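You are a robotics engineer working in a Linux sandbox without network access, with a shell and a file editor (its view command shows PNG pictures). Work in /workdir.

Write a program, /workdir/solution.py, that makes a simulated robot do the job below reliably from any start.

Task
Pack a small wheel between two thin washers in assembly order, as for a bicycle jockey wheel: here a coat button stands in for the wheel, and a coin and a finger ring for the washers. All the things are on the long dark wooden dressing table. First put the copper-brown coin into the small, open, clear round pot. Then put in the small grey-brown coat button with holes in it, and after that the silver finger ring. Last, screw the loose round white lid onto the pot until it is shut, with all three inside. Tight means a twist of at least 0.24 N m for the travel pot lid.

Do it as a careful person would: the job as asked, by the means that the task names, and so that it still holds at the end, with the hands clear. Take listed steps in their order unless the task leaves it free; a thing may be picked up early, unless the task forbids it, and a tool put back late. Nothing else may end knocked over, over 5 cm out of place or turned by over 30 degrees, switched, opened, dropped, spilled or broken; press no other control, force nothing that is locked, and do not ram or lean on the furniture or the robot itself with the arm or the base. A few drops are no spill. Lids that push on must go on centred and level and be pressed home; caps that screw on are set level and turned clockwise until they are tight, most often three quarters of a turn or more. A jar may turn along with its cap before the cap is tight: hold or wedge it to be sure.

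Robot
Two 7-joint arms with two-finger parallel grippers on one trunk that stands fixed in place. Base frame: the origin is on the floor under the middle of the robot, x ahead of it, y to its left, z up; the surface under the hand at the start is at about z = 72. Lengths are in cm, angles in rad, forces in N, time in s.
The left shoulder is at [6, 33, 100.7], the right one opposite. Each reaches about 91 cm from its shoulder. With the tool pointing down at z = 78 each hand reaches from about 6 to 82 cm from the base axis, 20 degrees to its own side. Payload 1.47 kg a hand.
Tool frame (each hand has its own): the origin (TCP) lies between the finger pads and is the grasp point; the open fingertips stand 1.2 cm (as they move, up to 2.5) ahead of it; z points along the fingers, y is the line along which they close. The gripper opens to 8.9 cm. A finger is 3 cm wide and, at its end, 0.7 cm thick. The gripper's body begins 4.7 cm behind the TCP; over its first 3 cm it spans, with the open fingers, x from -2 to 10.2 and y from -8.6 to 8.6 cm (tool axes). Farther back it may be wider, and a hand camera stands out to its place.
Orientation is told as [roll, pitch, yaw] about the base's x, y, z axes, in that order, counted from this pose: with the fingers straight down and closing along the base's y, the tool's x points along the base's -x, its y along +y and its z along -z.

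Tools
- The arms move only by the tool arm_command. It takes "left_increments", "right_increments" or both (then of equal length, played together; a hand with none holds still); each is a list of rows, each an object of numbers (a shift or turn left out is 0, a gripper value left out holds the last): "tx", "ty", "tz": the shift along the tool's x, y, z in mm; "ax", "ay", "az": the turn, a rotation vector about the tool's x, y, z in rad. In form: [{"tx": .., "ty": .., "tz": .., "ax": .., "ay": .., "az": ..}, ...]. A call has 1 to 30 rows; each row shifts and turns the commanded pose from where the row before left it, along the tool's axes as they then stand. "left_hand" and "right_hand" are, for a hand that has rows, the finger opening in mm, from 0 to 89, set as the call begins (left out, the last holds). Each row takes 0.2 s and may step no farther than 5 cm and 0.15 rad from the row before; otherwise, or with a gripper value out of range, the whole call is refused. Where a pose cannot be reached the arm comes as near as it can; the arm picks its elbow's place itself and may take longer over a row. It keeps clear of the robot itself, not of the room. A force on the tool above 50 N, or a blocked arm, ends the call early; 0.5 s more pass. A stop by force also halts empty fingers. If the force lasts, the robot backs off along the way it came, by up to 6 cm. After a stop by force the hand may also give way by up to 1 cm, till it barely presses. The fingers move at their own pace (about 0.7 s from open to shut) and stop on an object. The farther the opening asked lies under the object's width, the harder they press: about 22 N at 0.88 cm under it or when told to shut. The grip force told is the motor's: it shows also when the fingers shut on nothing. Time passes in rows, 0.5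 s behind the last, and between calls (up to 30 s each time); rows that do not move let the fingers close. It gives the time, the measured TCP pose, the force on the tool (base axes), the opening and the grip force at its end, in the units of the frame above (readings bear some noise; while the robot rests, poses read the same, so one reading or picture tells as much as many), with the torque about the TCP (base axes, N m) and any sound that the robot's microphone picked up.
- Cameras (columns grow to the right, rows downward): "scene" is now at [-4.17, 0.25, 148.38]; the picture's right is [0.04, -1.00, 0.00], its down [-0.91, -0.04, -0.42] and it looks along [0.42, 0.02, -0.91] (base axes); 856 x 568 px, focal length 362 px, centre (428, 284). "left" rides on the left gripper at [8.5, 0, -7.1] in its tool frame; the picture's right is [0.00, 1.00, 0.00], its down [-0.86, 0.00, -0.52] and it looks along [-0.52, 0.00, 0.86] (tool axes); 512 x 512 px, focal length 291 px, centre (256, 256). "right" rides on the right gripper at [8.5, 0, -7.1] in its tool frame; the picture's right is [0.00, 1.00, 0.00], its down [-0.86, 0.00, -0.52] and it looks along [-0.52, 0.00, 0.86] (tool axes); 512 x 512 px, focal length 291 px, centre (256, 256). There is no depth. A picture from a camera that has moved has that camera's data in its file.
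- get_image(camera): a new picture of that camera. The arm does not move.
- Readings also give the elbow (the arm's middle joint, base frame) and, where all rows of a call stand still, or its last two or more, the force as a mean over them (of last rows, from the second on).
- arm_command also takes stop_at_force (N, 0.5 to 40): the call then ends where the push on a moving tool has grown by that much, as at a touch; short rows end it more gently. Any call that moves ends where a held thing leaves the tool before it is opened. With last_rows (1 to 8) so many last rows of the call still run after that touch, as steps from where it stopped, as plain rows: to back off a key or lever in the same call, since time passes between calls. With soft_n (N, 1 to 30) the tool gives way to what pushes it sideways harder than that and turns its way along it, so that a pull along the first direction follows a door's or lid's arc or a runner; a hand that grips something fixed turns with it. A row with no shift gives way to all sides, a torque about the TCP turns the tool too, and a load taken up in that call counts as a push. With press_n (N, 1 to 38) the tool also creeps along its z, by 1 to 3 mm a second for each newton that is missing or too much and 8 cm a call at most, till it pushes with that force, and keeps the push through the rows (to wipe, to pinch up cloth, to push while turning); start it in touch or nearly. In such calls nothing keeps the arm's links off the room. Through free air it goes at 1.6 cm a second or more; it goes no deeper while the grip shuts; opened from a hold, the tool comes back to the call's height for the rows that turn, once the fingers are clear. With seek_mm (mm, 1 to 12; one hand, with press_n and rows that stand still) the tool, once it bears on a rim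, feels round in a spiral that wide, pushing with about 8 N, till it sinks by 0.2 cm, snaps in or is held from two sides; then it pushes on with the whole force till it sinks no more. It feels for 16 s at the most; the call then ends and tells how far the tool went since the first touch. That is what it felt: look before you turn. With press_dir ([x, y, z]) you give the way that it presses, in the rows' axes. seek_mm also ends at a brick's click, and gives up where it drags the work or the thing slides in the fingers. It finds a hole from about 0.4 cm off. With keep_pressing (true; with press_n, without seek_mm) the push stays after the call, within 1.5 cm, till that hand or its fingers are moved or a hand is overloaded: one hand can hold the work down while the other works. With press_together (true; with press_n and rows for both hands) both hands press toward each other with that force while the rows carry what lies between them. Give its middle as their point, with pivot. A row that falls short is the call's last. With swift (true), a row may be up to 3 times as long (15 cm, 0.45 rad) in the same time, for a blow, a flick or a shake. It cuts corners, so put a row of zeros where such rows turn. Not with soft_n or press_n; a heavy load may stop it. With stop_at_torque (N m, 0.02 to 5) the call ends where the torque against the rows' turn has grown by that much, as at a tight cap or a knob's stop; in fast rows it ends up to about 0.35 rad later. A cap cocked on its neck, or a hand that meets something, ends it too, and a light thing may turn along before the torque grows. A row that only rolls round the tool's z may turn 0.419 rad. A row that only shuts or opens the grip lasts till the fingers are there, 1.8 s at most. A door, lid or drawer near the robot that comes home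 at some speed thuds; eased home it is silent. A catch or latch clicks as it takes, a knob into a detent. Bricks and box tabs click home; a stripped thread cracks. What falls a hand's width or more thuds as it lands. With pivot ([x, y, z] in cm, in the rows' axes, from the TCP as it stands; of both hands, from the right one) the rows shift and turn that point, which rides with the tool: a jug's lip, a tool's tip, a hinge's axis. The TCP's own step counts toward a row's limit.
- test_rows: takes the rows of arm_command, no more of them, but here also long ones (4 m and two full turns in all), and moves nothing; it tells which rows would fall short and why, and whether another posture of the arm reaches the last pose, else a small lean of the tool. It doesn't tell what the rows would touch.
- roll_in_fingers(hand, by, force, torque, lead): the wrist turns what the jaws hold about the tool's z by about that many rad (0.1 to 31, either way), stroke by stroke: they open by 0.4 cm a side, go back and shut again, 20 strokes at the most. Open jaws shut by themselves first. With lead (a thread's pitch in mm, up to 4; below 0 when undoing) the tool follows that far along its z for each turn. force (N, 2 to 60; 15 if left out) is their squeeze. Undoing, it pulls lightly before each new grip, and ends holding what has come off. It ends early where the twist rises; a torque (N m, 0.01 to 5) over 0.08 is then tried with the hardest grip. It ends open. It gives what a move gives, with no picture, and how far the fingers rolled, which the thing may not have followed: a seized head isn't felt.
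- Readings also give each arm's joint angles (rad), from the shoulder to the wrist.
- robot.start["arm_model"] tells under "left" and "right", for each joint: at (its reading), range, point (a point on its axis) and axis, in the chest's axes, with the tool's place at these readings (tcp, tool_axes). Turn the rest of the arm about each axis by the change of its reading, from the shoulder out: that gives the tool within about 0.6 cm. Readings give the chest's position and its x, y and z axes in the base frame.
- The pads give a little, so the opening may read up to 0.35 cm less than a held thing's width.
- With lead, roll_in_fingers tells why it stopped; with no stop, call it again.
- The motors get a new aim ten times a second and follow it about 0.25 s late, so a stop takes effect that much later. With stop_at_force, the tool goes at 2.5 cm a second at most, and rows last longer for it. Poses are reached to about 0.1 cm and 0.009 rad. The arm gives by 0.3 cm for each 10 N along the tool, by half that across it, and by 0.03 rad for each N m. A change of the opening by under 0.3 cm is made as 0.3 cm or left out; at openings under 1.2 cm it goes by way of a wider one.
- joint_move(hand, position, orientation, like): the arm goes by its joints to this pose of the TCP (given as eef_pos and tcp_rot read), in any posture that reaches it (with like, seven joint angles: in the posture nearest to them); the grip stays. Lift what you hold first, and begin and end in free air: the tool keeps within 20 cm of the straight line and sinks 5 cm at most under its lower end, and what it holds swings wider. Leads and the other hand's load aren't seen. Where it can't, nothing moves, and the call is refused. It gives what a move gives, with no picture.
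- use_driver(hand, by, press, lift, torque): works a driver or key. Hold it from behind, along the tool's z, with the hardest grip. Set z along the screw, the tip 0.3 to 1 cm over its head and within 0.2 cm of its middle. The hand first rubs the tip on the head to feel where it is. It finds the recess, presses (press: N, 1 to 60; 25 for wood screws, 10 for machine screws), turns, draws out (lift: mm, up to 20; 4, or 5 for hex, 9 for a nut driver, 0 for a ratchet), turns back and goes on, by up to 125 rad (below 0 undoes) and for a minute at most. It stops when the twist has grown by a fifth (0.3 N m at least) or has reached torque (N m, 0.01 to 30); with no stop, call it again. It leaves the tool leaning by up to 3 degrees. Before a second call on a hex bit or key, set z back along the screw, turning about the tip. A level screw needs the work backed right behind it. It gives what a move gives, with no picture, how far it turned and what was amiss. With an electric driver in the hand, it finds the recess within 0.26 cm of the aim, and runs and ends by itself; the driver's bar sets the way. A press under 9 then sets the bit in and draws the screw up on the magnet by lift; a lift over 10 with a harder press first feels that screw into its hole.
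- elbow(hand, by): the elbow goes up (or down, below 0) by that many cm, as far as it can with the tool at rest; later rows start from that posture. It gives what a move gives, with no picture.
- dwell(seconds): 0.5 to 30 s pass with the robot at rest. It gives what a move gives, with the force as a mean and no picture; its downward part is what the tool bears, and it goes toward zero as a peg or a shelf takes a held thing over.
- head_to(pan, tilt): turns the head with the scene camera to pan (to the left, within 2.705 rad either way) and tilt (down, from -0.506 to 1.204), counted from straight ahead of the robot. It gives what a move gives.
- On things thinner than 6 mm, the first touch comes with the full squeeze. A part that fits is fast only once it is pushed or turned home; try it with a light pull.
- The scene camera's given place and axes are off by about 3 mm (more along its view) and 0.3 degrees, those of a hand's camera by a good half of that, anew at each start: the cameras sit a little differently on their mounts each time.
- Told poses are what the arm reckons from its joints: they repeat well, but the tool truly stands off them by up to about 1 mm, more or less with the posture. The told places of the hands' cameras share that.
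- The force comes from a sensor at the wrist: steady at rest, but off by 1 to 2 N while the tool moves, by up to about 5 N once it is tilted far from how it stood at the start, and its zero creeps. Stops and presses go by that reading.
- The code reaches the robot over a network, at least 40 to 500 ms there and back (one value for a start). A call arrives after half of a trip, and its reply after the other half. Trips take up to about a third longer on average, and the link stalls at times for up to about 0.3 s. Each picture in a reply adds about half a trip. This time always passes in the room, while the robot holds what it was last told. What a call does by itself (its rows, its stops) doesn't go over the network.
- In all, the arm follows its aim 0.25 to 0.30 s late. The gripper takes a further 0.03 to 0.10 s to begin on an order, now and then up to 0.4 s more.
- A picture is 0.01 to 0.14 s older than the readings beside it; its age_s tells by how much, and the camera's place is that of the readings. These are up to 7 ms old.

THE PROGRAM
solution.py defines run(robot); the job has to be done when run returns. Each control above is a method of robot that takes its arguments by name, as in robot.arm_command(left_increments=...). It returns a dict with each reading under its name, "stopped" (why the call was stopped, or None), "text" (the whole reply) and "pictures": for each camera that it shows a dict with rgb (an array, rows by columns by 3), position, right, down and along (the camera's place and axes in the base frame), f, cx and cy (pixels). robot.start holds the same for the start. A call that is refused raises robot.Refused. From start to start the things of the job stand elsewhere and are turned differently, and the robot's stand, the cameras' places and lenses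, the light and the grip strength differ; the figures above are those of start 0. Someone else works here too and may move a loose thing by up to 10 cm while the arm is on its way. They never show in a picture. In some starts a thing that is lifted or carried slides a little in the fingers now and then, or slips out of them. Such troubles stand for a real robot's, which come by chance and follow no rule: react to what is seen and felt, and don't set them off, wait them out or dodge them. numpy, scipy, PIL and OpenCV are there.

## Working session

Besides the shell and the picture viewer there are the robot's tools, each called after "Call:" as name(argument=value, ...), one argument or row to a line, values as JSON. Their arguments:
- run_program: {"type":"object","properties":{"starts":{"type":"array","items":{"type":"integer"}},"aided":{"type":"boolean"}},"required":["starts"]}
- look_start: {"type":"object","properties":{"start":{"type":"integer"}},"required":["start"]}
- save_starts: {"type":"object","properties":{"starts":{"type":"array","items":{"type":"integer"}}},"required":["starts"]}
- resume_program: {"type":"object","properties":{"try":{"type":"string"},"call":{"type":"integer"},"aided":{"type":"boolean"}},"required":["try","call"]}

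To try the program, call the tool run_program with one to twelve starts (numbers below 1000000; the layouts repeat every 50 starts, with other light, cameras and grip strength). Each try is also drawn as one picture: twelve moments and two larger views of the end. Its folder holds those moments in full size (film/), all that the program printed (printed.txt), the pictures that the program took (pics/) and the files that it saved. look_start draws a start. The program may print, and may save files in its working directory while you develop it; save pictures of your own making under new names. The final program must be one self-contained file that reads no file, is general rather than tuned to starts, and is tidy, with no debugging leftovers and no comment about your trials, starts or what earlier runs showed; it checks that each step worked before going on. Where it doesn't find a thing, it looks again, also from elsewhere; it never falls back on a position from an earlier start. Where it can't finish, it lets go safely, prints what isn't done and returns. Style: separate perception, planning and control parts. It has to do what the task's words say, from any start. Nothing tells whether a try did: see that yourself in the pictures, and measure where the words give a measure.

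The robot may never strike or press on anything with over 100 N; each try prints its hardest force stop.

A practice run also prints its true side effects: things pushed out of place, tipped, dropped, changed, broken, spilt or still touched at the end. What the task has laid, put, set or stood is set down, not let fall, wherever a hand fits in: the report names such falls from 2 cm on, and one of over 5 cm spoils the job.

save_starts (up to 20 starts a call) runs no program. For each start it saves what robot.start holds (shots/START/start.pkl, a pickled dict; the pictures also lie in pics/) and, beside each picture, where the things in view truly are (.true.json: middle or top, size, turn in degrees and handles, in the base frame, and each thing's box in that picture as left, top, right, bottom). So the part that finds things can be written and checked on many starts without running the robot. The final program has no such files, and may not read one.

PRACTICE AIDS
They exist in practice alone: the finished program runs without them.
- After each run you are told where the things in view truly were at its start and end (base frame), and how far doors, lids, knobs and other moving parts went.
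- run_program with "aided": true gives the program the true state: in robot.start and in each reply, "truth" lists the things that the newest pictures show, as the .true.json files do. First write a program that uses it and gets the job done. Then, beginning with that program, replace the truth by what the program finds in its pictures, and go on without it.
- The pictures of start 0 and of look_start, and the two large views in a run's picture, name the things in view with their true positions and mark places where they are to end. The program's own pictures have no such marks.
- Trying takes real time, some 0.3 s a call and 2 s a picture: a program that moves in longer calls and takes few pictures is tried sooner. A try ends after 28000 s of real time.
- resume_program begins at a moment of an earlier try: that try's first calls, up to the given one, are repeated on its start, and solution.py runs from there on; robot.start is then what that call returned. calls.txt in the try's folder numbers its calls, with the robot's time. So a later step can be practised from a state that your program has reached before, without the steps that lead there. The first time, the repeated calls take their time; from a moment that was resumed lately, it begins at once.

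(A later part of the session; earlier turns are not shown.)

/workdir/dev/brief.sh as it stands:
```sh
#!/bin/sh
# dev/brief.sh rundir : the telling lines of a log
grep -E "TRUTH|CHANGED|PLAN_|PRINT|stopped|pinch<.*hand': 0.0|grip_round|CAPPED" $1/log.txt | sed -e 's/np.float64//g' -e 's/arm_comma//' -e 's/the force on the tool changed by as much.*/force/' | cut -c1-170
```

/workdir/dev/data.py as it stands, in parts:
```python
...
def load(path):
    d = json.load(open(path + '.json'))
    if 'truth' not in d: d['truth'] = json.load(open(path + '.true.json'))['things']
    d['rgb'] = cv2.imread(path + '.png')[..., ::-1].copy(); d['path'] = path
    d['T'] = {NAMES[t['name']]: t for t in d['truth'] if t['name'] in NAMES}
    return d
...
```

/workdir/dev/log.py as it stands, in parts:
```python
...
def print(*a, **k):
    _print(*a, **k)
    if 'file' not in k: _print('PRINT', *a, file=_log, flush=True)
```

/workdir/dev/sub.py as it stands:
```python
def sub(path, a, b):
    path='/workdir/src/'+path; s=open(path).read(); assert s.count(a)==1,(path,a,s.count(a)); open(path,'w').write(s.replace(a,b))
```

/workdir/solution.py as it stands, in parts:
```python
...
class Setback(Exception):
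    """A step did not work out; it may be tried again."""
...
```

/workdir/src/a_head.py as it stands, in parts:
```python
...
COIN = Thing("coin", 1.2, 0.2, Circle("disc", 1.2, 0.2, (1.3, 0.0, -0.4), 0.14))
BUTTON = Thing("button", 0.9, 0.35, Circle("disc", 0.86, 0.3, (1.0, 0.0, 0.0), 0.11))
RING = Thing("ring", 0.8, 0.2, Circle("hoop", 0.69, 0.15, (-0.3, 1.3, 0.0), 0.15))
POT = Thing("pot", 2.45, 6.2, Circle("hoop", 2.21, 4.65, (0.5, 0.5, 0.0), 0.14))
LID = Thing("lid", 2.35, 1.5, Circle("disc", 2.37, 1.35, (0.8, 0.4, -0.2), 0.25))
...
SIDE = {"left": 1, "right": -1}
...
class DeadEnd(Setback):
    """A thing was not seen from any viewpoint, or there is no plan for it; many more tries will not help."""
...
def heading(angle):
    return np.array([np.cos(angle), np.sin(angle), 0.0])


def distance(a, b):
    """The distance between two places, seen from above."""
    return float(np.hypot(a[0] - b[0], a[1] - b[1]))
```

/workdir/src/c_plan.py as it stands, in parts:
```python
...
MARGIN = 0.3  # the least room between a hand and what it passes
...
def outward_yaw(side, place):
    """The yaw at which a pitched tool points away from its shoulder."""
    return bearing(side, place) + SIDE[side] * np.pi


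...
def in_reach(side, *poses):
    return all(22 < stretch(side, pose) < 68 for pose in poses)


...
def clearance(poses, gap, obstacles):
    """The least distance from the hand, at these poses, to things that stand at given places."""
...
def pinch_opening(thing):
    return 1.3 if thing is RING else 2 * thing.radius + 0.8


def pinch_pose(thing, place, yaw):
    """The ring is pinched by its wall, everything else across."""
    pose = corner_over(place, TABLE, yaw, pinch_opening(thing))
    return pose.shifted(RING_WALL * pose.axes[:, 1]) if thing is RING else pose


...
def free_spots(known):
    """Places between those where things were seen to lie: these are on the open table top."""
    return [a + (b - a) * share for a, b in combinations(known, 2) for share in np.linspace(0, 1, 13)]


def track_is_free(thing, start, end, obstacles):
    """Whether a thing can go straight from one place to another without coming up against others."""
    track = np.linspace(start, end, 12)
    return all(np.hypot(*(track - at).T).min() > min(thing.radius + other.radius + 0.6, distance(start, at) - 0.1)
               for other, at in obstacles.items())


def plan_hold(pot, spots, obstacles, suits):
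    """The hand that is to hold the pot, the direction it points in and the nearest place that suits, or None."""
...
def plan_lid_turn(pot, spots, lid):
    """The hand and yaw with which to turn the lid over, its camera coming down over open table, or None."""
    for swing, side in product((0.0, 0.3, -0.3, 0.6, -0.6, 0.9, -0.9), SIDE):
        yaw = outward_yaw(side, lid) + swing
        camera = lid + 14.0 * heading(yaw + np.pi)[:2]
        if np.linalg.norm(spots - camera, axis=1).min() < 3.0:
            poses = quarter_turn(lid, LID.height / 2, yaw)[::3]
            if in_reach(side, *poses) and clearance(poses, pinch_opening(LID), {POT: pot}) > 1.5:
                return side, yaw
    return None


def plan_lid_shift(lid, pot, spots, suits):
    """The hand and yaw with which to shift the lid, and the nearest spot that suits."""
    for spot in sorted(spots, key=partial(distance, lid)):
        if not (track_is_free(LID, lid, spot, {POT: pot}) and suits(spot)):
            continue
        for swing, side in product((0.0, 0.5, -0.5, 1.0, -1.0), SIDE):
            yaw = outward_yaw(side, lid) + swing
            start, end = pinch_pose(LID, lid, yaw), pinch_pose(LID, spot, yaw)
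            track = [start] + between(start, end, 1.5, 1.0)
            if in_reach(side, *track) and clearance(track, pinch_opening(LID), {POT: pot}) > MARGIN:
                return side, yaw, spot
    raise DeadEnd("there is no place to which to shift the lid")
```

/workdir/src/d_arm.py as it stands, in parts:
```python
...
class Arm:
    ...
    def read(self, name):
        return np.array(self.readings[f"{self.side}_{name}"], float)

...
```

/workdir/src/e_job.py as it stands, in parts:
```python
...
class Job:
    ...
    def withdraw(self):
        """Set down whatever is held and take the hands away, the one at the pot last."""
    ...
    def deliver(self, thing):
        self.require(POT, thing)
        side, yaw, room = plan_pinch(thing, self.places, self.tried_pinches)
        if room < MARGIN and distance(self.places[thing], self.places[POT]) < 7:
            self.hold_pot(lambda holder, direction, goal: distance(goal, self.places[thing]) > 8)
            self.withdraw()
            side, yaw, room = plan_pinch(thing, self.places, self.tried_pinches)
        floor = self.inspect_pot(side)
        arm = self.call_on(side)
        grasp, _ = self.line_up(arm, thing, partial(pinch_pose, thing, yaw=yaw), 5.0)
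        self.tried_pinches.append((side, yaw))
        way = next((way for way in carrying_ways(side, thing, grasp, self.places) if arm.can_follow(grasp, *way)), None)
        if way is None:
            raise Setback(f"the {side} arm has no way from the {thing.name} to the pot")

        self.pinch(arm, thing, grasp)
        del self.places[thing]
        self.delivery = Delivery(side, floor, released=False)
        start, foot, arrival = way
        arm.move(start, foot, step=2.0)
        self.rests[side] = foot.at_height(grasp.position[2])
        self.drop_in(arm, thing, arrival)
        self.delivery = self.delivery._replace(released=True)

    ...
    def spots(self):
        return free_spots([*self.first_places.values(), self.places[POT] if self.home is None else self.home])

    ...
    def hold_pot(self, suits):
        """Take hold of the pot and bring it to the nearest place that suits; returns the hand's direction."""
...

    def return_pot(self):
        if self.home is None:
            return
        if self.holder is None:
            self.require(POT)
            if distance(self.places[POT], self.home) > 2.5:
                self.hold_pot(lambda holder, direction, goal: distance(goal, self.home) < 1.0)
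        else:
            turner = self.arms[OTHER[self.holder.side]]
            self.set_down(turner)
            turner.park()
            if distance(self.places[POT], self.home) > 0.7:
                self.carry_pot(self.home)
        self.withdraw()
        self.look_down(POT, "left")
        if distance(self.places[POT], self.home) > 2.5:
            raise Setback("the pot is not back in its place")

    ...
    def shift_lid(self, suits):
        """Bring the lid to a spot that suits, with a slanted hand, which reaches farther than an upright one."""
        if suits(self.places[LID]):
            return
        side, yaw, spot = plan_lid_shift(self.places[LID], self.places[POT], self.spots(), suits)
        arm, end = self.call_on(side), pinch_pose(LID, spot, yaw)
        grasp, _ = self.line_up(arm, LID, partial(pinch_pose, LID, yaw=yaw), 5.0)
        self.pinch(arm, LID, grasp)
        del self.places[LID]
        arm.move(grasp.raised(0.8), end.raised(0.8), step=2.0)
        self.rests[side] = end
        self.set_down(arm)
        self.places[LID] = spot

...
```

```bash
cd /workdir && cat src/d_arm.py; cat dev/fault.py; cat dev/plan_turn.py; ./dev/brief.sh runs/025_start23 | head -70
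```

```text
# ======================================================================================
# Control: one arm
# ======================================================================================

class Arm:
    """An arm with its hand and camera. It keeps track of the commanded pose, from which rows count."""

    def __init__(self, robot, side, readings):
        self.robot, self.side, self.readings = robot, side, readings
        self.corrections = []
        self.parked = False
        self.aim = Pose(np.zeros(3), 0.0, 0.0)
        self.settle()

    def call(self, control, **arguments):
        try:
            reply = getattr(self.robot, control)(**arguments)
        except self.robot.Refused as refusal:
            raise Setback(f"the {self.side} arm refused: {refusal}") from None
        self.readings.update(reply)
        return reply

    def read(self, name):
        return np.array(self.readings[f"{self.side}_{name}"], float)

    @property
    def position(self):
        return self.read("eef_pos")

    @property
    def axes(self):
        return Rotation.from_euler("xyz", self.read("tcp_rot")).as_matrix() @ DOWNWARD

    @property
    def gap(self):
        return float(self.read("finger_gap"))

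    @property
    def holding(self):
        return self.gap > 0.12 and self.read("grasp_force") > 5

    def settle(self):
        """Take the measured pose for the commanded one, as the robot does after a stop."""
        axes = self.axes
        yaw = np.arctan2(-axes[0, 1], axes[1, 1])
        yaw += 2 * np.pi * np.round((self.aim.yaw - yaw) / (2 * np.pi))
        self.aim, self.aim_axes = Pose(self.position, yaw, np.arcsin(axes[2, 0])), axes

    def steps(self, way, step, turn):
        """The rows that lead along a way, each with the pose at its end."""
        last, axes, steps = self.aim, self.aim_axes, []
        for goal in way:
            for pose in between(last, goal, step, turn):
                shift = 10 * axes.T @ (pose.position - last.position)
                rotation = Rotation.from_matrix(axes.T @ pose.axes).as_rotvec()
                steps.append((dict(zip(("tx", "ty", "tz", "ax", "ay", "az"), map(float, (*shift, *rotation)))), pose))
                last, axes = pose, pose.axes
        return steps

    def command(self, rows, **options):
        self.parked = False
        return self.call("arm_command", **{f"{self.side}_increments": rows}, **options)["stopped"]

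    def can_follow(self, *way):
        rows = [row for row, _ in self.steps(way, 15.0, 0.5)]
        return "every row is in reach" in self.call("test_rows", **{f"{self.side}_increments": rows})["text"]

    def follow(self, *way, step=4.0, turn=0.14, **options):
        """Go along a way; returns why the arm was stopped, or None."""
        steps = self.steps(way, step, turn)
        while steps:
            batch, steps = steps[:30], steps[30:]
            stopped = self.command([row for row, _ in batch], **options)
            self.aim = batch[-1][1]
            self.aim_axes = self.aim.axes
            if not stopped and np.linalg.norm(self.position - self.aim.position) > 0.8:
                stopped = "it fell short"
            if stopped:
                self.settle()
                return stopped
        return None

    def move(self, *way, **options):
        stopped = self.follow(*way, **options)
        if stopped:
            raise Setback(f"the {self.side} arm did not arrive ({stopped.split(';')[0]})")

    def align(self, pose):
        """Go to a pose in free air, making up for any offset that an earlier contact has left."""
        self.move(pose, step=0.5)
        if np.linalg.norm(self.position - pose.position) > 0.14:
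            self.settle()
            self.move(pose, step=0.5)

    def touch(self, goal, force):
        """Creep toward a goal; returns whether the hand met something on the way."""
        return self.follow(goal, step=0.1, stop_at_force=force) is not None

    def grip(self, gap):
        if self.command([{}], **{f"{self.side}_hand": 10 * gap}):
            self.settle()

    def rise(self):
        if self.aim.position[2] < TRAVEL_HEIGHT - 3:
            self.move(self.aim.at_height(TRAVEL_HEIGHT - 2))

    def travel(self, pose):
        """Take the empty hand to high over a pose."""
        self.rise()
        pose = pose.at_height(TRAVEL_HEIGHT)
        self.parked = False
        reply = self.call("joint_move", hand=self.side, position=pose.position.tolist(),
                          orientation=Rotation.from_matrix(pose.axes @ DOWNWARD).as_euler("xyz").tolist(),
                          like=[float(angle) for angle in posture(self.side, pose)])
        self.aim, self.aim_axes = pose, pose.axes
        if reply["stopped"] or np.linalg.norm(self.position - pose.position) > 0.8:
            self.settle()
            raise Setback(f"the {self.side} arm was stopped on its way")

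    def park(self):
        if not self.parked:
            self.travel(parking_pose(self.side))
            self.parked = True

    def look(self):
        """A new view from the hand, corrected by where the pictures so far show the fingertips."""
        picture = self.call("get_image", camera=self.side)["pictures"][self.side]
        if not self.holding and 3.0 < self.gap < 6.5:
            correction = camera_correction(View(picture), self.position, self.axes, self.gap)
            if correction is not None:
                self.corrections.append(correction)
        return View(picture, self.axes @ np.median(self.corrections or [np.zeros(3)], axis=0))

# fault injection, chosen by the layout
_F = {(53, 5): 'cocked', (48, 4): 'seated', (57, 1): 'high', (47, 1): 'high', (66, 12): 'far', (57, 10): 'high'}
_st = {'done': False}
_seat = Job.seat_lid
def _seat2(self, arm, seat, direction):
    if _st['f'] in ('cocked', 'seated', 'high') and not _st['done']:
        _st['done'] = True
        start, over = arm.aim.raised(0.8), seat.raised(1.8)
        beside = over.shifted(6.0 * heading(direction))
        arm.move(start, beside.at_height(start.position[2]), beside, step=2.0)
        if _st['f'] != 'high': arm.move(over.shifted((0.8 if _st['f'] == 'cocked' else 0.0) * heading(direction)))
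        arm.grip(7.0); arm.grip(7.0)
        raise Setback('FAULT ' + _st['f'])
    return _seat(self, arm, seat, direction)
Job.seat_lid = _seat2
_drop = Job.drop_in
def _drop2(self, arm, thing, arrival):
    if _st['f'] == 'adjacent' and not _st['done']:
        _st['done'] = True
        p = arm.aim.shifted(-1.0 * heading(arm.aim.yaw)); arm.move(p, step=.5); self.rests[arm.side] = p.raised(-0.8)
        raise Setback('FAULT adjacent')
    return _drop(self, arm, thing, arrival)
Job.drop_in = _drop2
def run(robot):
    job = Job(robot); job.take_stock()
    _st['f'] = min(_F.items(), key=lambda kv: distance(kv[0], job.places[POT]))[1]
    if _st['f'] == 'adjacent':
        global plan_pinch
        _pp = plan_pinch
        def plan_pinch(th, P, failed):
            r = _pp(th, P, failed)
            return (r[0], r[1], -1) if distance(P[th], P[POT]) < 5.2 else r
        job.attempt('coin', partial(job.pack, COIN))
    if _st['f'] == 'far':
        job.loose = [POT, LID]; job.places = {k: job.places[k] for k in job.loose}
        grasp, _ = job.line_up(job.call_on('right'), LID, partial(pinch_pose, LID, yaw=-2.7), 5.0)
        arm = job.arms['right']; job.pinch(arm, LID, grasp); end = grasp.shifted(np.array([5.0, 0, 0]))
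        arm.move(grasp.raised(.8), end.raised(.8)); job.rests['right'] = end; job.set_down(arm); del job.places[LID]
    job.loose = [POT, LID]; job.places = {k: v for k, v in job.places.items() if k in job.loose or _st['f'] == 'adjacent'}
    print(job.attempt('lid', job.close_pot), job.attempt('return', job.return_pot)); job.park()
import sys,json,time; sys.path.insert(0,'.')
exec(''.join(open(f'src/{f}.py').read() for f in ('a_head','b_sight','c_plan')))
from collections import Counter
N={'coin':COIN,'coat button':BUTTON,'finger ring':RING,'travel pot':POT,'travel pot lid':LID}
rng=np.random.default_rng(0); n=Counter(); t0=time.time()
for s in range(40):
    P0={}
    for c in ('scene','left','right'):
        for t in json.load(open(f'shots/{s}/pics/000_{c}.true.json'))['things']:
            if t['name'] in N: P0[N[t['name']]]=np.array(t['centre'][:2])
    P0.setdefault(LID,np.array([65.,-8])); edge=P0[LID][0]-19; S=free_spots([*P0.values(),P0[POT]])
    side,d,pot=plan_hold(P0[POT],S,{LID:P0[LID]},partial(suits_lid_work,P0[LID]))
    for k in range(5):
        while True:
            q=pot+6*heading(d)[:2]+rng.normal(0,5,2)
            if edge+2.5<q[0]<edge+25 and distance(q,pot)>5: break
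        P={POT:pot,LID:q}; f=partial(plan_lid_turn,pot,S)
        try:
            if not f(q): P[LID]=plan_lid_shift(P[LID],P[POT],S,f)[2]
            side,yaw=f(P[LID]); res=(side,round(yaw-outward_yaw(side,P[LID]),1))
            h=partial(lid_is_handy,pot,S)
            if not h(P[LID]): plan_lid_shift(P[LID],P[POT],S,h); n['second shift']+=1
        except Setback as e: res=str(e); print(s,pot.round(),q.round(),res)
        n[res]+=1
print(n,time.time()-t0)
    PLAN_HOLD ('left', (-1.2293734310988116), array([57.24872228,  9.53511221]))
    PLAN_HOLD ('left', (-1.2293734310988116), array([57.24872228,  9.53511221]))
31 grip_round<hold_pot l  1 {'left_hand': 0.0} [56.56, 11.8, 74.91] g4.88 F[0.3, 0.0, -0.2] M-0.03  
48 grip_round<close_pot r  1 {'right_hand': 0.0} [54.99, -12.98, 74.76] g4.69 F[0.2, -0.1, 0.2] M0.0  
   TRUTH lid [55.0, -13.0, 72.8] -> [59.3, 3.8, 79.8] tilt 0
PRINT Setback in the step 'lid': FAULT high
59 set_down<withdraw l  10 {'stop_at_force': 2} [56.55, 11.82, 74.91] g4.88 F[0.7, -0.2, 0.1] M-0.04 stopped in row 3 (left hand): force
   TRUTH pot [57.3, 9.7, 75.1] -> [55.1, 14.5, 75.1] tilt 0
   TRUTH pot [55.1, 14.5, 75.1] -> [54.5, 15.9, 75.1] tilt 0
PRINT Setback in the step 'lid': the pot is 5.4 cm from where it was
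   TRUTH pot [54.5, 15.9, 75.1] -> [53.2, 18.8, 75.1] tilt 0
PRINT Setback in the step 'lid': the pot is 4.5 cm from where it was
    PLAN_HOLD ('left', (-1.1684369143512636), array([50.89061629, 11.82150254]))
    PLAN_HOLD ('left', (-1.1684369143512636), array([50.89061629, 11.82150254]))
107 grip_round<hold_pot l  1 {'left_hand': 0.0} [52.32, 20.75, 74.95] g4.84 F[0.5, 0.1, 0.1] M-0.05  
   TRUTH coin [48.8, 12.7, 72.1] -> [47.5, 11.9, 72.1] tilt 0
   TRUTH pot [53.1, 18.7, 75.1] -> [50.8, 11.8, 75.1] tilt 0
110 carry_pot<hold_pot l  9 {'stop_at_force': 2} [50.01, 13.83, 75.58] g4.84 F[0.5, 0.0, 0.0] M-0.02 stopped in row 2 (left hand): force
113 grip_round<carry_pot l  1 {'left_hand': 0.0} [50.05, 13.83, 75.05] g4.84 F[-0.4, -0.2, 2.4] M-0.01  
128 grip_round<close_pot r  1 {'right_hand': 0.0} [59.3, 3.86, 74.78] g4.69 F[0.6, -0.2, 0.0] M0.0  
   TRUTH lid [59.3, 3.9, 72.8] -> [53.2, 6.3, 73.5] tilt 0
   TRUTH lid [53.2, 6.3, 73.5] -> [50.9, 11.9, 79.9] tilt 0
135 seat_lid<_seat2 r  24 {'stop_at_force': 3} [50.82, 11.88, 80.14] g4.69 F[0.2, 0.1, 0.0] M0.0 stopped in row 20 (right hand): force
140 grip_round<regrip_lid r  1 {'right_hand': 0.0} [50.88, 11.83, 80.02] g4.73 F[0.2, -0.3, 0.2] M-0.01  
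147 grip_round<regrip_lid r  1 {'right_hand': 0.0} [50.87, 11.87, 80.12] g4.69 F[0.1, -0.3, 0.1] M-0.01  
154 grip_round<regrip_lid r  1 {'right_hand': 0.0} [50.87, 11.84, 80.15] g4.69 F[0.1, -0.4, 0.0] M-0.01  
162 grip_round<regrip_lid r  1 {'right_hand': 0.0} [50.86, 11.84, 80.05] g4.73 F[0.2, -0.4, -0.1] M-0.01  
169 grip_round<regrip_lid r  1 {'right_hand': 0.0} [50.81, 11.86, 80.07] g4.69 F[0.5, -0.3, -0.1] M-0.02  
176 grip_round<regrip_lid r  1 {'right_hand': 0.0} [50.82, 11.85, 80.15] g4.69 F[0.3, -0.4, -0.2] M-0.01  
183 grip_round<regrip_lid r  1 {'right_hand': 0.0} [50.79, 11.85, 79.96] g4.73 F[0.4, 0.2, -0.1] M-0.02  
191 grip_round<regrip_lid r  1 {'right_hand': 0.0} [50.8, 11.9, 80.07] g4.64 F[0.1, 0.0, 0.0] M-0.01  
193 run_lid_down<close_pot r  11 {'stop_at_torque': 0.15} [50.81, 11.91, 80.06] g4.64 F[0.8, 0.0, 0.8] M-0.2 stopped in row 5 (right hand): the torque grew by the amount 
196 grip_round<regrip_lid r  1 {'right_hand': 0.0} [50.9, 11.79, 80.05] g4.69 F[0.0, -0.8, 1.9] M0.0  
PRINT The lid is on: it went round by 251 degrees and took 0.40 N m.
   TRUTH pot [50.9, 11.8, 75.1] -> [57.3, 9.8, 75.2] tilt 2
   TRUTH lid [50.9, 11.8, 77.8] -> [57.3, 9.9, 77.9] tilt 2
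212 carry_pot<return_pot l  9 {'stop_at_force': 2} [56.51, 11.74, 75.67] g4.75 F[0.1, 0.2, 0.1] M-0.02 stopped in row 3 (left hand): force
215 grip_round<carry_pot l  1 {'left_hand': 0.0} [56.42, 11.74, 74.97] g4.73 F[0.2, -0.4, -0.3] M0.0  
216 set_down<withdraw l  10 {'stop_at_force': 2} [56.42, 11.74, 74.97] g4.73 F[0.5, -0.2, 0.1] M-0.02 stopped in row 3 (left hand): force
     saw pot [57.21, 9.72] [0.01, 0.02] CAPPED
     saw pot [57.22, 9.75] [0.02, 0.05] CAPPED
PRINT True True
```

```bash
cd /workdir && cat > dev/plan_turn2.py <<'EOF'
import sys,json,time; sys.path.insert(0,'.')
exec(''.join(open(f'src/{f}.py').read() for f in ('a_head','b_sight','c_plan')))
from collections import Counter
N={'coin':COIN,'coat button':BUTTON,'finger ring':RING,'travel pot':POT,'travel pot lid':LID}
def layout(s):
    P0={}
    for c in ('scene','left','right'):
        for t in json.load(open(f'shots/{s}/pics/000_{c}.true.json'))['things']:
            if t['name'] in N: P0[N[t['name']]]=np.array(t['centre'][:2])
    P0.setdefault(LID,np.array([65.,-8])); return P0
def diag(P0,pot,q):
    S=free_spots([*P0.values(),P0[POT]]); f=partial(plan_lid_turn,pot,S)
    tr=[s for s in S if track_is_free(LID,q,s,{POT:pot})]
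    su=[s for s in S if f(s)]
    both=[s for s in tr if f(s)]
    grasp=[(side,sw) for sw,side in product(np.arange(-1.5,1.6,.5),SIDE) if in_reach(side,p:=pinch_pose(LID,q,outward_yaw(side,q)+sw)) and clearance([p],pinch_opening(LID),{POT:pot})>MARGIN]
    return f'd={distance(pot,q):.1f} track {len(tr)} suits {len(su)} both {len(both)} grasps {len(grasp)}'
P0=layout(24); print({k.name:v.round(1) for k,v in P0.items()}); print(diag(P0,np.array([49.6,2.]),np.array([57.,7.])))
rng=np.random.default_rng(0)
for s in range(40):
    P0=layout(s); edge=P0[LID][0]-19; S=free_spots([*P0.values(),P0[POT]])
    side,d,pot=plan_hold(P0[POT],S,{LID:P0[LID]},partial(suits_lid_work,P0[LID]))
    for k in range(5):
        while True:
            q=pot+6*heading(d)[:2]+rng.normal(0,5,2)
            if edge+2.5<q[0]<edge+25 and distance(q,pot)>5: break
        f=partial(plan_lid_turn,pot,S)
        try:
            if not f(q): plan_lid_shift(q,pot,S,f)
        except Setback as e: print(s,pot.round(),q.round(),diag(P0,pot,q))
EOF
python3 dev/plan_turn2.py
```

```text
{'coin': array([53.5, 13.2]), 'pot': array([48.2,  4.2]), 'button': array([ 51.8, -11.4]), 'ring': array([ 52.8, -20.4]), 'lid': array([ 60., -13.])}
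d=8.9 track 111 suits 30 both 30 grasps 5
2 [55.  6.] [61.  7.] d=5.7 track 5 suits 27 both 0 grasps 0
2 [55.  6.] [51.  7.] d=5.0 track 15 suits 27 both 0 grasps 2
4 [59.  9.] [64. 10.] d=5.1 track 0 suits 17 both 0 grasps 0
6 [53.  0.] [58.  0.] d=5.2 track 28 suits 14 both 0 grasps 0
6 [53.  0.] [58. -2.] d=5.2 track 59 suits 14 both 14 grasps 0
7 [53. 15.] [58. 17.] d=5.1 track 48 suits 50 both 0 grasps 0
8 [46. -7.] [ 49. -11.] d=5.0 track 103 suits 32 both 13 grasps 1
12 [62.  5.] [68. -3.] d=10.1 track 59 suits 6 both 0 grasps 4
12 [62.  5.] [65. -7.] d=12.4 track 60 suits 6 both 0 grasps 7
12 [62.  5.] [64. -3.] d=8.7 track 60 suits 6 both 0 grasps 5
14 [56. 11.] [57. 18.] d=7.2 track 25 suits 50 both 0 grasps 3
15 [51. 17.] [58. 16.] d=6.8 track 133 suits 54 both 54 grasps 0
15 [51. 17.] [50. 24.] d=6.5 track 0 suits 54 both 0 grasps 3
17 [ 45. -18.] [ 50. -14.] d=5.9 track 102 suits 37 both 37 grasps 1
19 [ 48. -11.] [52. -9.] d=5.4 track 108 suits 36 both 36 grasps 0
25 [47. 13.] [51. 10.] d=5.1 track 121 suits 36 both 36 grasps 1
25 [47. 13.] [42. 18.] d=7.2 track 0 suits 36 both 0 grasps 8
26 [57.  1.] [63. -6.] d=9.1 track 81 suits 0 both 0 grasps 3
26 [57.  1.] [51.  2.] d=6.3 track 84 suits 0 both 0 grasps 5
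26 [57.  1.] [64. -7.] d=9.9 track 81 suits 0 both 0 grasps 3
26 [57.  1.] [53. -6.] d=8.0 track 87 suits 0 both 0 grasps 9
26 [57.  1.] [ 64. -10.] d=12.5 track 85 suits 0 both 0 grasps 7
27 [48. 20.] [55. 20.] d=6.8 track 144 suits 74 both 74 grasps 0
27 [48. 20.] [55. 25.] d=8.4 track 114 suits 74 both 63 grasps 2
28 [56. 12.] [61.  9.] d=5.4 track 148 suits 23 both 16 grasps 0
29 [54. -5.] [59. -2.] d=5.6 track 67 suits 24 both 18 grasps 0
33 [55. 14.] [61. 10.] d=6.7 track 169 suits 65 both 65 grasps 0
34 [53. 14.] [56.  9.] d=5.4 track 107 suits 42 both 42 grasps 1
35 [57. 12.] [61.  9.] d=5.7 track 156 suits 29 both 18 grasps 0
39 [52. -5.] [58. -6.] d=6.3 track 123 suits 31 both 31 grasps 0
```

```bash
cd /workdir; python3 - <<'EOF'
import json
from collections import Counter
c=Counter()
for s in range(40):
    T={}
    for cam in ('scene','left','right'):
        for t in json.load(open(f'shots/{s}/pics/000_{cam}.true.json'))['things']: T[t['name']]=t
    c.update(T.keys())
    if s in (26,12): 
        for k,t in T.items(): print(s,k,t.get('centre'),t.get('size'))
print(c)
EOF
```

```text
12 coin [56.4, 21.4, 72.1] [2.4, 2.4, 0.2]
12 travel pot [65.9, 12.3, 75.1] [4.9, 4.9, 6.2]
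12 coat button [58.9, 1.2, 72.2] [1.8, 1.8, 0.4]
12 finger ring [57.0, -12.0, 72.1] [1.6, 1.6, 0.2]
12 travel pot lid [65.0, -3.0, 72.7] [4.7, 4.7, 1.5]
12 toner cap [78.8, -16.6, 84.4] [2.0, 2.0, 3.2]
12 toner bottle [78.8, -16.6, 79.0] [2.8, 2.8, 13.3]
12 coral lip tint cap [80.0, -8.7, 80.4] [1.8, 1.8, 4.2]
12 sun cream tube [81.2, -13.1, 77.9] [4.4, 2.6, 9.0]
12 eye cream jar lid [80.6, -21.3, 76.2] [5.6, 5.6, 1.5]
12 coral lip tint [80.0, -8.7, 75.8] [1.8, 1.8, 6.8]
26 coin [50.5, 18.0, 72.1] [2.4, 2.4, 0.2]
26 travel pot [57.0, 0.7, 75.1] [4.9, 4.9, 6.2]
26 coat button [53.2, -5.7, 72.2] [1.8, 1.8, 0.4]
26 finger ring [52.0, -17.0, 72.1] [1.6, 1.6, 0.2]
26 toner cap [73.8, -21.6, 84.4] [2.0, 2.0, 3.2]
26 travel pot lid [60.0, -8.0, 72.7] [4.7, 4.7, 1.5]
26 coral lip tint cap [75.0, -13.7, 80.4] [1.8, 1.8, 4.2]
26 toner bottle [73.8, -21.6, 79.0] [2.8, 2.8, 13.3]
26 sun cream tube [76.2, -18.1, 77.9] [4.4, 2.6, 9.0]
Counter({'coin': 40, 'travel pot': 40, 'coat button': 40, 'finger ring': 40, 'travel pot lid': 39, 'toner cap': 35, 'toner bottle': 30, 'coral lip tint cap': 30, 'sun cream tube': 22, 'coral lip tint': 20, 'eye cream jar lid': 16, 'powder brush': 15, 'serum cap': 13, 'violet perfume cap': 13, 'sun cream tube cap': 9, 'baby oil cap': 7, 'hair dryer': 6, 'eye cream jar': 6, 'powder compact lid': 1, 'powder compact': 1, 'hair brush': 1, 'top chest drawer': 1, 'serum bottle': 1})
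```

View /workdir/shots/26/pics/000_scene.png

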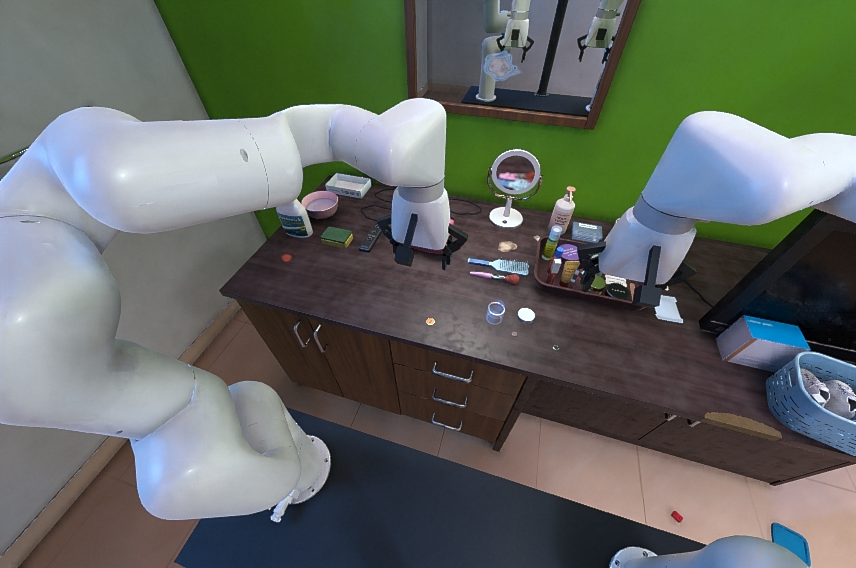

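```bash
cd /workdir && cat dev/sub.py && python3 - <<'EOF'
import sys; sys.path.insert(0,'dev')
from sub import sub
sub('c_plan.py','''    for swing, side in product((0.0, 0.3, -0.3, 0.6, -0.6, 0.9, -0.9), SIDE):
        yaw = outward_yaw(side, lid) + swing
        camera = lid + 14.0 * heading(yaw + np.pi)[:2]
        if np.linalg.norm(spots - camera, axis=1).min() < 3.0:''','''    for swing, side in product((0.0, 0.3, -0.3, 0.6, -0.6, 0.9, -0.9), SIDE):
        yaw = outward_yaw(side, lid) + swing
        camera = lid + 14.0 * heading(yaw + np.pi)[:2]
        if np.linalg.norm(spots - camera, axis=1).min() < 4.5:''')
sub('c_plan.py','''    """The hand and yaw with which to shift the lid, and the nearest spot that suits."""''','''    """The hand and yaw with which to shift the lid, and the nearest spot that suits, or None."""''')
sub('c_plan.py','''        for swing, side in product((0.0, 0.5, -0.5, 1.0, -1.0), SIDE):
            yaw = outward_yaw(side, lid) + swing
            start, end = pinch_pose(LID, lid, yaw), pinch_pose(LID, spot, yaw)''','''        for swing, side in product((0.0, 0.5, -0.5, 1.0, -1.0, 1.4, -1.4), SIDE):
            yaw = outward_yaw(side, lid) + swing
            start, end = pinch_pose(LID, lid, yaw), pinch_pose(LID, spot, yaw)''')
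sub('c_plan.py','''    raise DeadEnd("there is no place to which to shift the lid")''','''    return None''')
EOF
cat > dev/plan_turn.py <<'EOF'
import sys,json,time; sys.path.insert(0,'.')
exec(''.join(open(f'src/{f}.py').read() for f in ('a_head','b_sight','c_plan')))
from collections import Counter
N={'coin':COIN,'coat button':BUTTON,'finger ring':RING,'travel pot':POT,'travel pot lid':LID}
def layout(s):
    P0={}
    for c in ('scene','left','right'):
        for t in json.load(open(f'shots/{s}/pics/000_{c}.true.json'))['things']:
            if t['name'] in N: P0[N[t['name']]]=np.array(t['centre'][:2])
    P0.setdefault(LID,np.array([65.,-8])); return P0
def solve(P0,pot,q):
    S=free_spots([*P0.values(),P0[POT]]); up=True; moves=0
    for _ in range(4):
        ok=True
        for name in (['turn'] if up else [])+['handy']:
            f=partial(plan_lid_turn if name=='turn' else lid_is_handy,pot,S)
            if not f(q):
                p=plan_lid_shift(q,pot,S,f)
                if p is None:
                    d0=distance(pot,q)
                    h=plan_hold(pot,S,{LID:q},lambda a,b,goal: distance(goal,q)>d0+4)
                    if h is None: return 'no hold'
                    pot=h[2]; moves+=1; ok=False; break
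                q=p[2]
            if name=='turn': up=False
        if ok: return f'ok {moves}'
    return 'gave up'
rng=np.random.default_rng(0); n=Counter(); t0=time.time()
print(solve(layout(24),np.array([49.6,2.]),np.array([57.,7.])))
for s in range(40):
    P0=layout(s); edge=P0[LID][0]-19; S=free_spots([*P0.values(),P0[POT]])
    side,d,pot=plan_hold(P0[POT],S,{LID:P0[LID]},partial(suits_lid_work,P0[LID]))
    for k in range(5):
        while True:
            q=pot+6*heading(d)[:2]+rng.normal(0,5,2)
            if edge+2.5<q[0]<edge+25 and distance(q,pot)>5: break
        r=solve(P0,pot,q); n[r]+=1
        if not r.startswith('ok'): print(s,pot.round(),q.round(),r)
print(n,time.time()-t0)
EOF
python3 dev/plan_turn.py
```

```text
def sub(path, a, b):
    path='/workdir/src/'+path; s=open(path).read(); assert s.count(a)==1,(path,a,s.count(a)); open(path,'w').write(s.replace(a,b))
ok 0
19 [ 48. -11.] [52. -9.] no hold
Counter({'ok 0': 178, 'ok 1': 13, 'ok 2': 5, 'ok 3': 3, 'no hold': 1}) 27.84419059753418
```

```bash
cd /workdir && python3 - <<'EOF'
import sys; sys.path.insert(0,'dev')
from sub import sub
sub('e_job.py','''            self.hold_pot(lambda holder, direction, goal: distance(goal, self.places[thing]) > 8)
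            self.withdraw()
            side, yaw''','''            self.make_room(thing, 8)
            side, yaw''')
sub('e_job.py','''    def return_pot(self):''','''    def make_room(self, thing, room):
        self.hold_pot(lambda holder, direction, goal: distance(goal, self.places[thing]) > room)
        self.withdraw()

    def return_pot(self):''')
sub('e_job.py','''        side, yaw, spot = plan_lid_shift(self.places[LID], self.places[POT], self.spots(), suits)
''','''        plan = plan_lid_shift(self.places[LID], self.places[POT], self.spots(), suits)
        if plan is None:
            self.make_room(LID, distance(self.places[LID], self.places[POT]) + 4)
            raise Setback("the pot stood in the way of the lid")
        side, yaw, spot = plan
''')
EOF
cat build.sh; ./build.sh dev/log.py; python3 -c "import ast;ast.parse(open('solution.py').read())"; cat dev/log.py
```

```text
#!/bin/sh
# ./build.sh [extra dev files]: solution.py = src/*.py (+ dev shims such as dev/log.py)
cd /workdir && cat src/a_head.py src/b_sight.py src/c_plan.py src/d_arm.py src/e_job.py "$@" > solution.py


import json, warnings
warnings.simplefilter('ignore')
_N = {'coin': 'coin', 'coat button': 'button', 'finger ring': 'ring', 'travel pot': 'pot', 'travel pot lid': 'lid'}
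_T = {}; _n = [0]; _log = open('log.txt', 'w')
def _w(*a): print(*a, file=_log, flush=True)
_call = Arm.call
def _logged(self, control, **kw):
    rep = _call(self, control, **kw)
    for t in rep.get('truth') or []:
        if t['name'] in _N:
            k = _N[t['name']]
            if k in _T and distance(_T[k]['centre'], t['centre']) > 0.5: _w('   TRUTH', k, _T[k]['centre'], '->', t['centre'], 'tilt', t['tilt'])
            _T[k] = t
    rows = kw.get(self.side + '_increments') or []
    extra = {k: v for k, v in kw.items() if not k.endswith('increments') and k not in ('position', 'orientation', 'like', 'hand', 'camera')}
    f = sys._getframe(1); names = []
    while f:
        if isinstance(f.f_locals.get('self'), Job) and f.f_code.co_name not in ('run', 'attempt'): names.append(f.f_code.co_name)
        f = f.f_back
    _w(f"{self.readings['time']:.0f} {'<'.join(names[:2])} {self.side[0]} {control[:9]} {len(rows) or ''} {extra or ''} {self.position.round(2).tolist()} g{self.gap} F{self.read('contact_force').tolist()} M{self.read('moment')[2]} {str(rep.get('stopped') or '')[:75]}", rep['text'][:150] if control == 'test_rows' else '')
    if control == 'get_image':
        p = rep['pictures'][self.side]; nm = f"v{_n[0]:02d}_{'-'.join(n for n in names if n != 'observe')[:26]}"; _n[0] += 1; _w('   PIC', nm)
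        cv2.imwrite(nm + '.png', p['rgb'][..., ::-1])
        d = {k: np.array(v).tolist() for k, v in p.items() if k != 'rgb'}
        d.update(truth=[t for t in rep.get('truth') or [] if t['name'] in _N], tcp=self.position.tolist(), axes=self.axes.tolist(), gap=self.gap, side=self.side)
        json.dump(d, open(nm + '.json', 'w'))
    return rep
Arm.call = _logged
import sys
_sight = Job.sight
def _sight2(self, view, thing):
    p = _sight(self, view, thing)
    if p is not None: _w('     saw', thing.name, p.round(2).tolist(), (p - _T[thing.name]['centre'][:2]).round(2).tolist() if thing.name in _T else '', 'CAPPED' if self.capped and thing is POT else '')
    return p
Job.sight = _sight2
def _wrap(name, show):
    f = globals()[name]
    def g(*a, **k):
        r = f(*a, **k); _w('   ', name.upper(), show(r)); return r
    globals()[name] = g
_wrap('changed_area', lambda r: round(r, 2)); _wrap('plan_pinch', lambda r: r); _wrap('plan_hold', lambda r: r); _wrap('camera_correction', lambda r: r)
_pinch = Job.pinch
def _pinch2(self, arm, thing, grasp):
    _w('    GRASP', grasp.position.round(2).tolist(), round(grasp.yaw - outward_yaw(arm.side, grasp.position), 2), arm.read('joint angles').tolist()); return _pinch(self, arm, thing, grasp)
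Job.pinch = _pinch2
_print = print
def print(*a, **k):
    _print(*a, **k)
    if 'file' not in k: _print('PRINT', *a, file=_log, flush=True)
```

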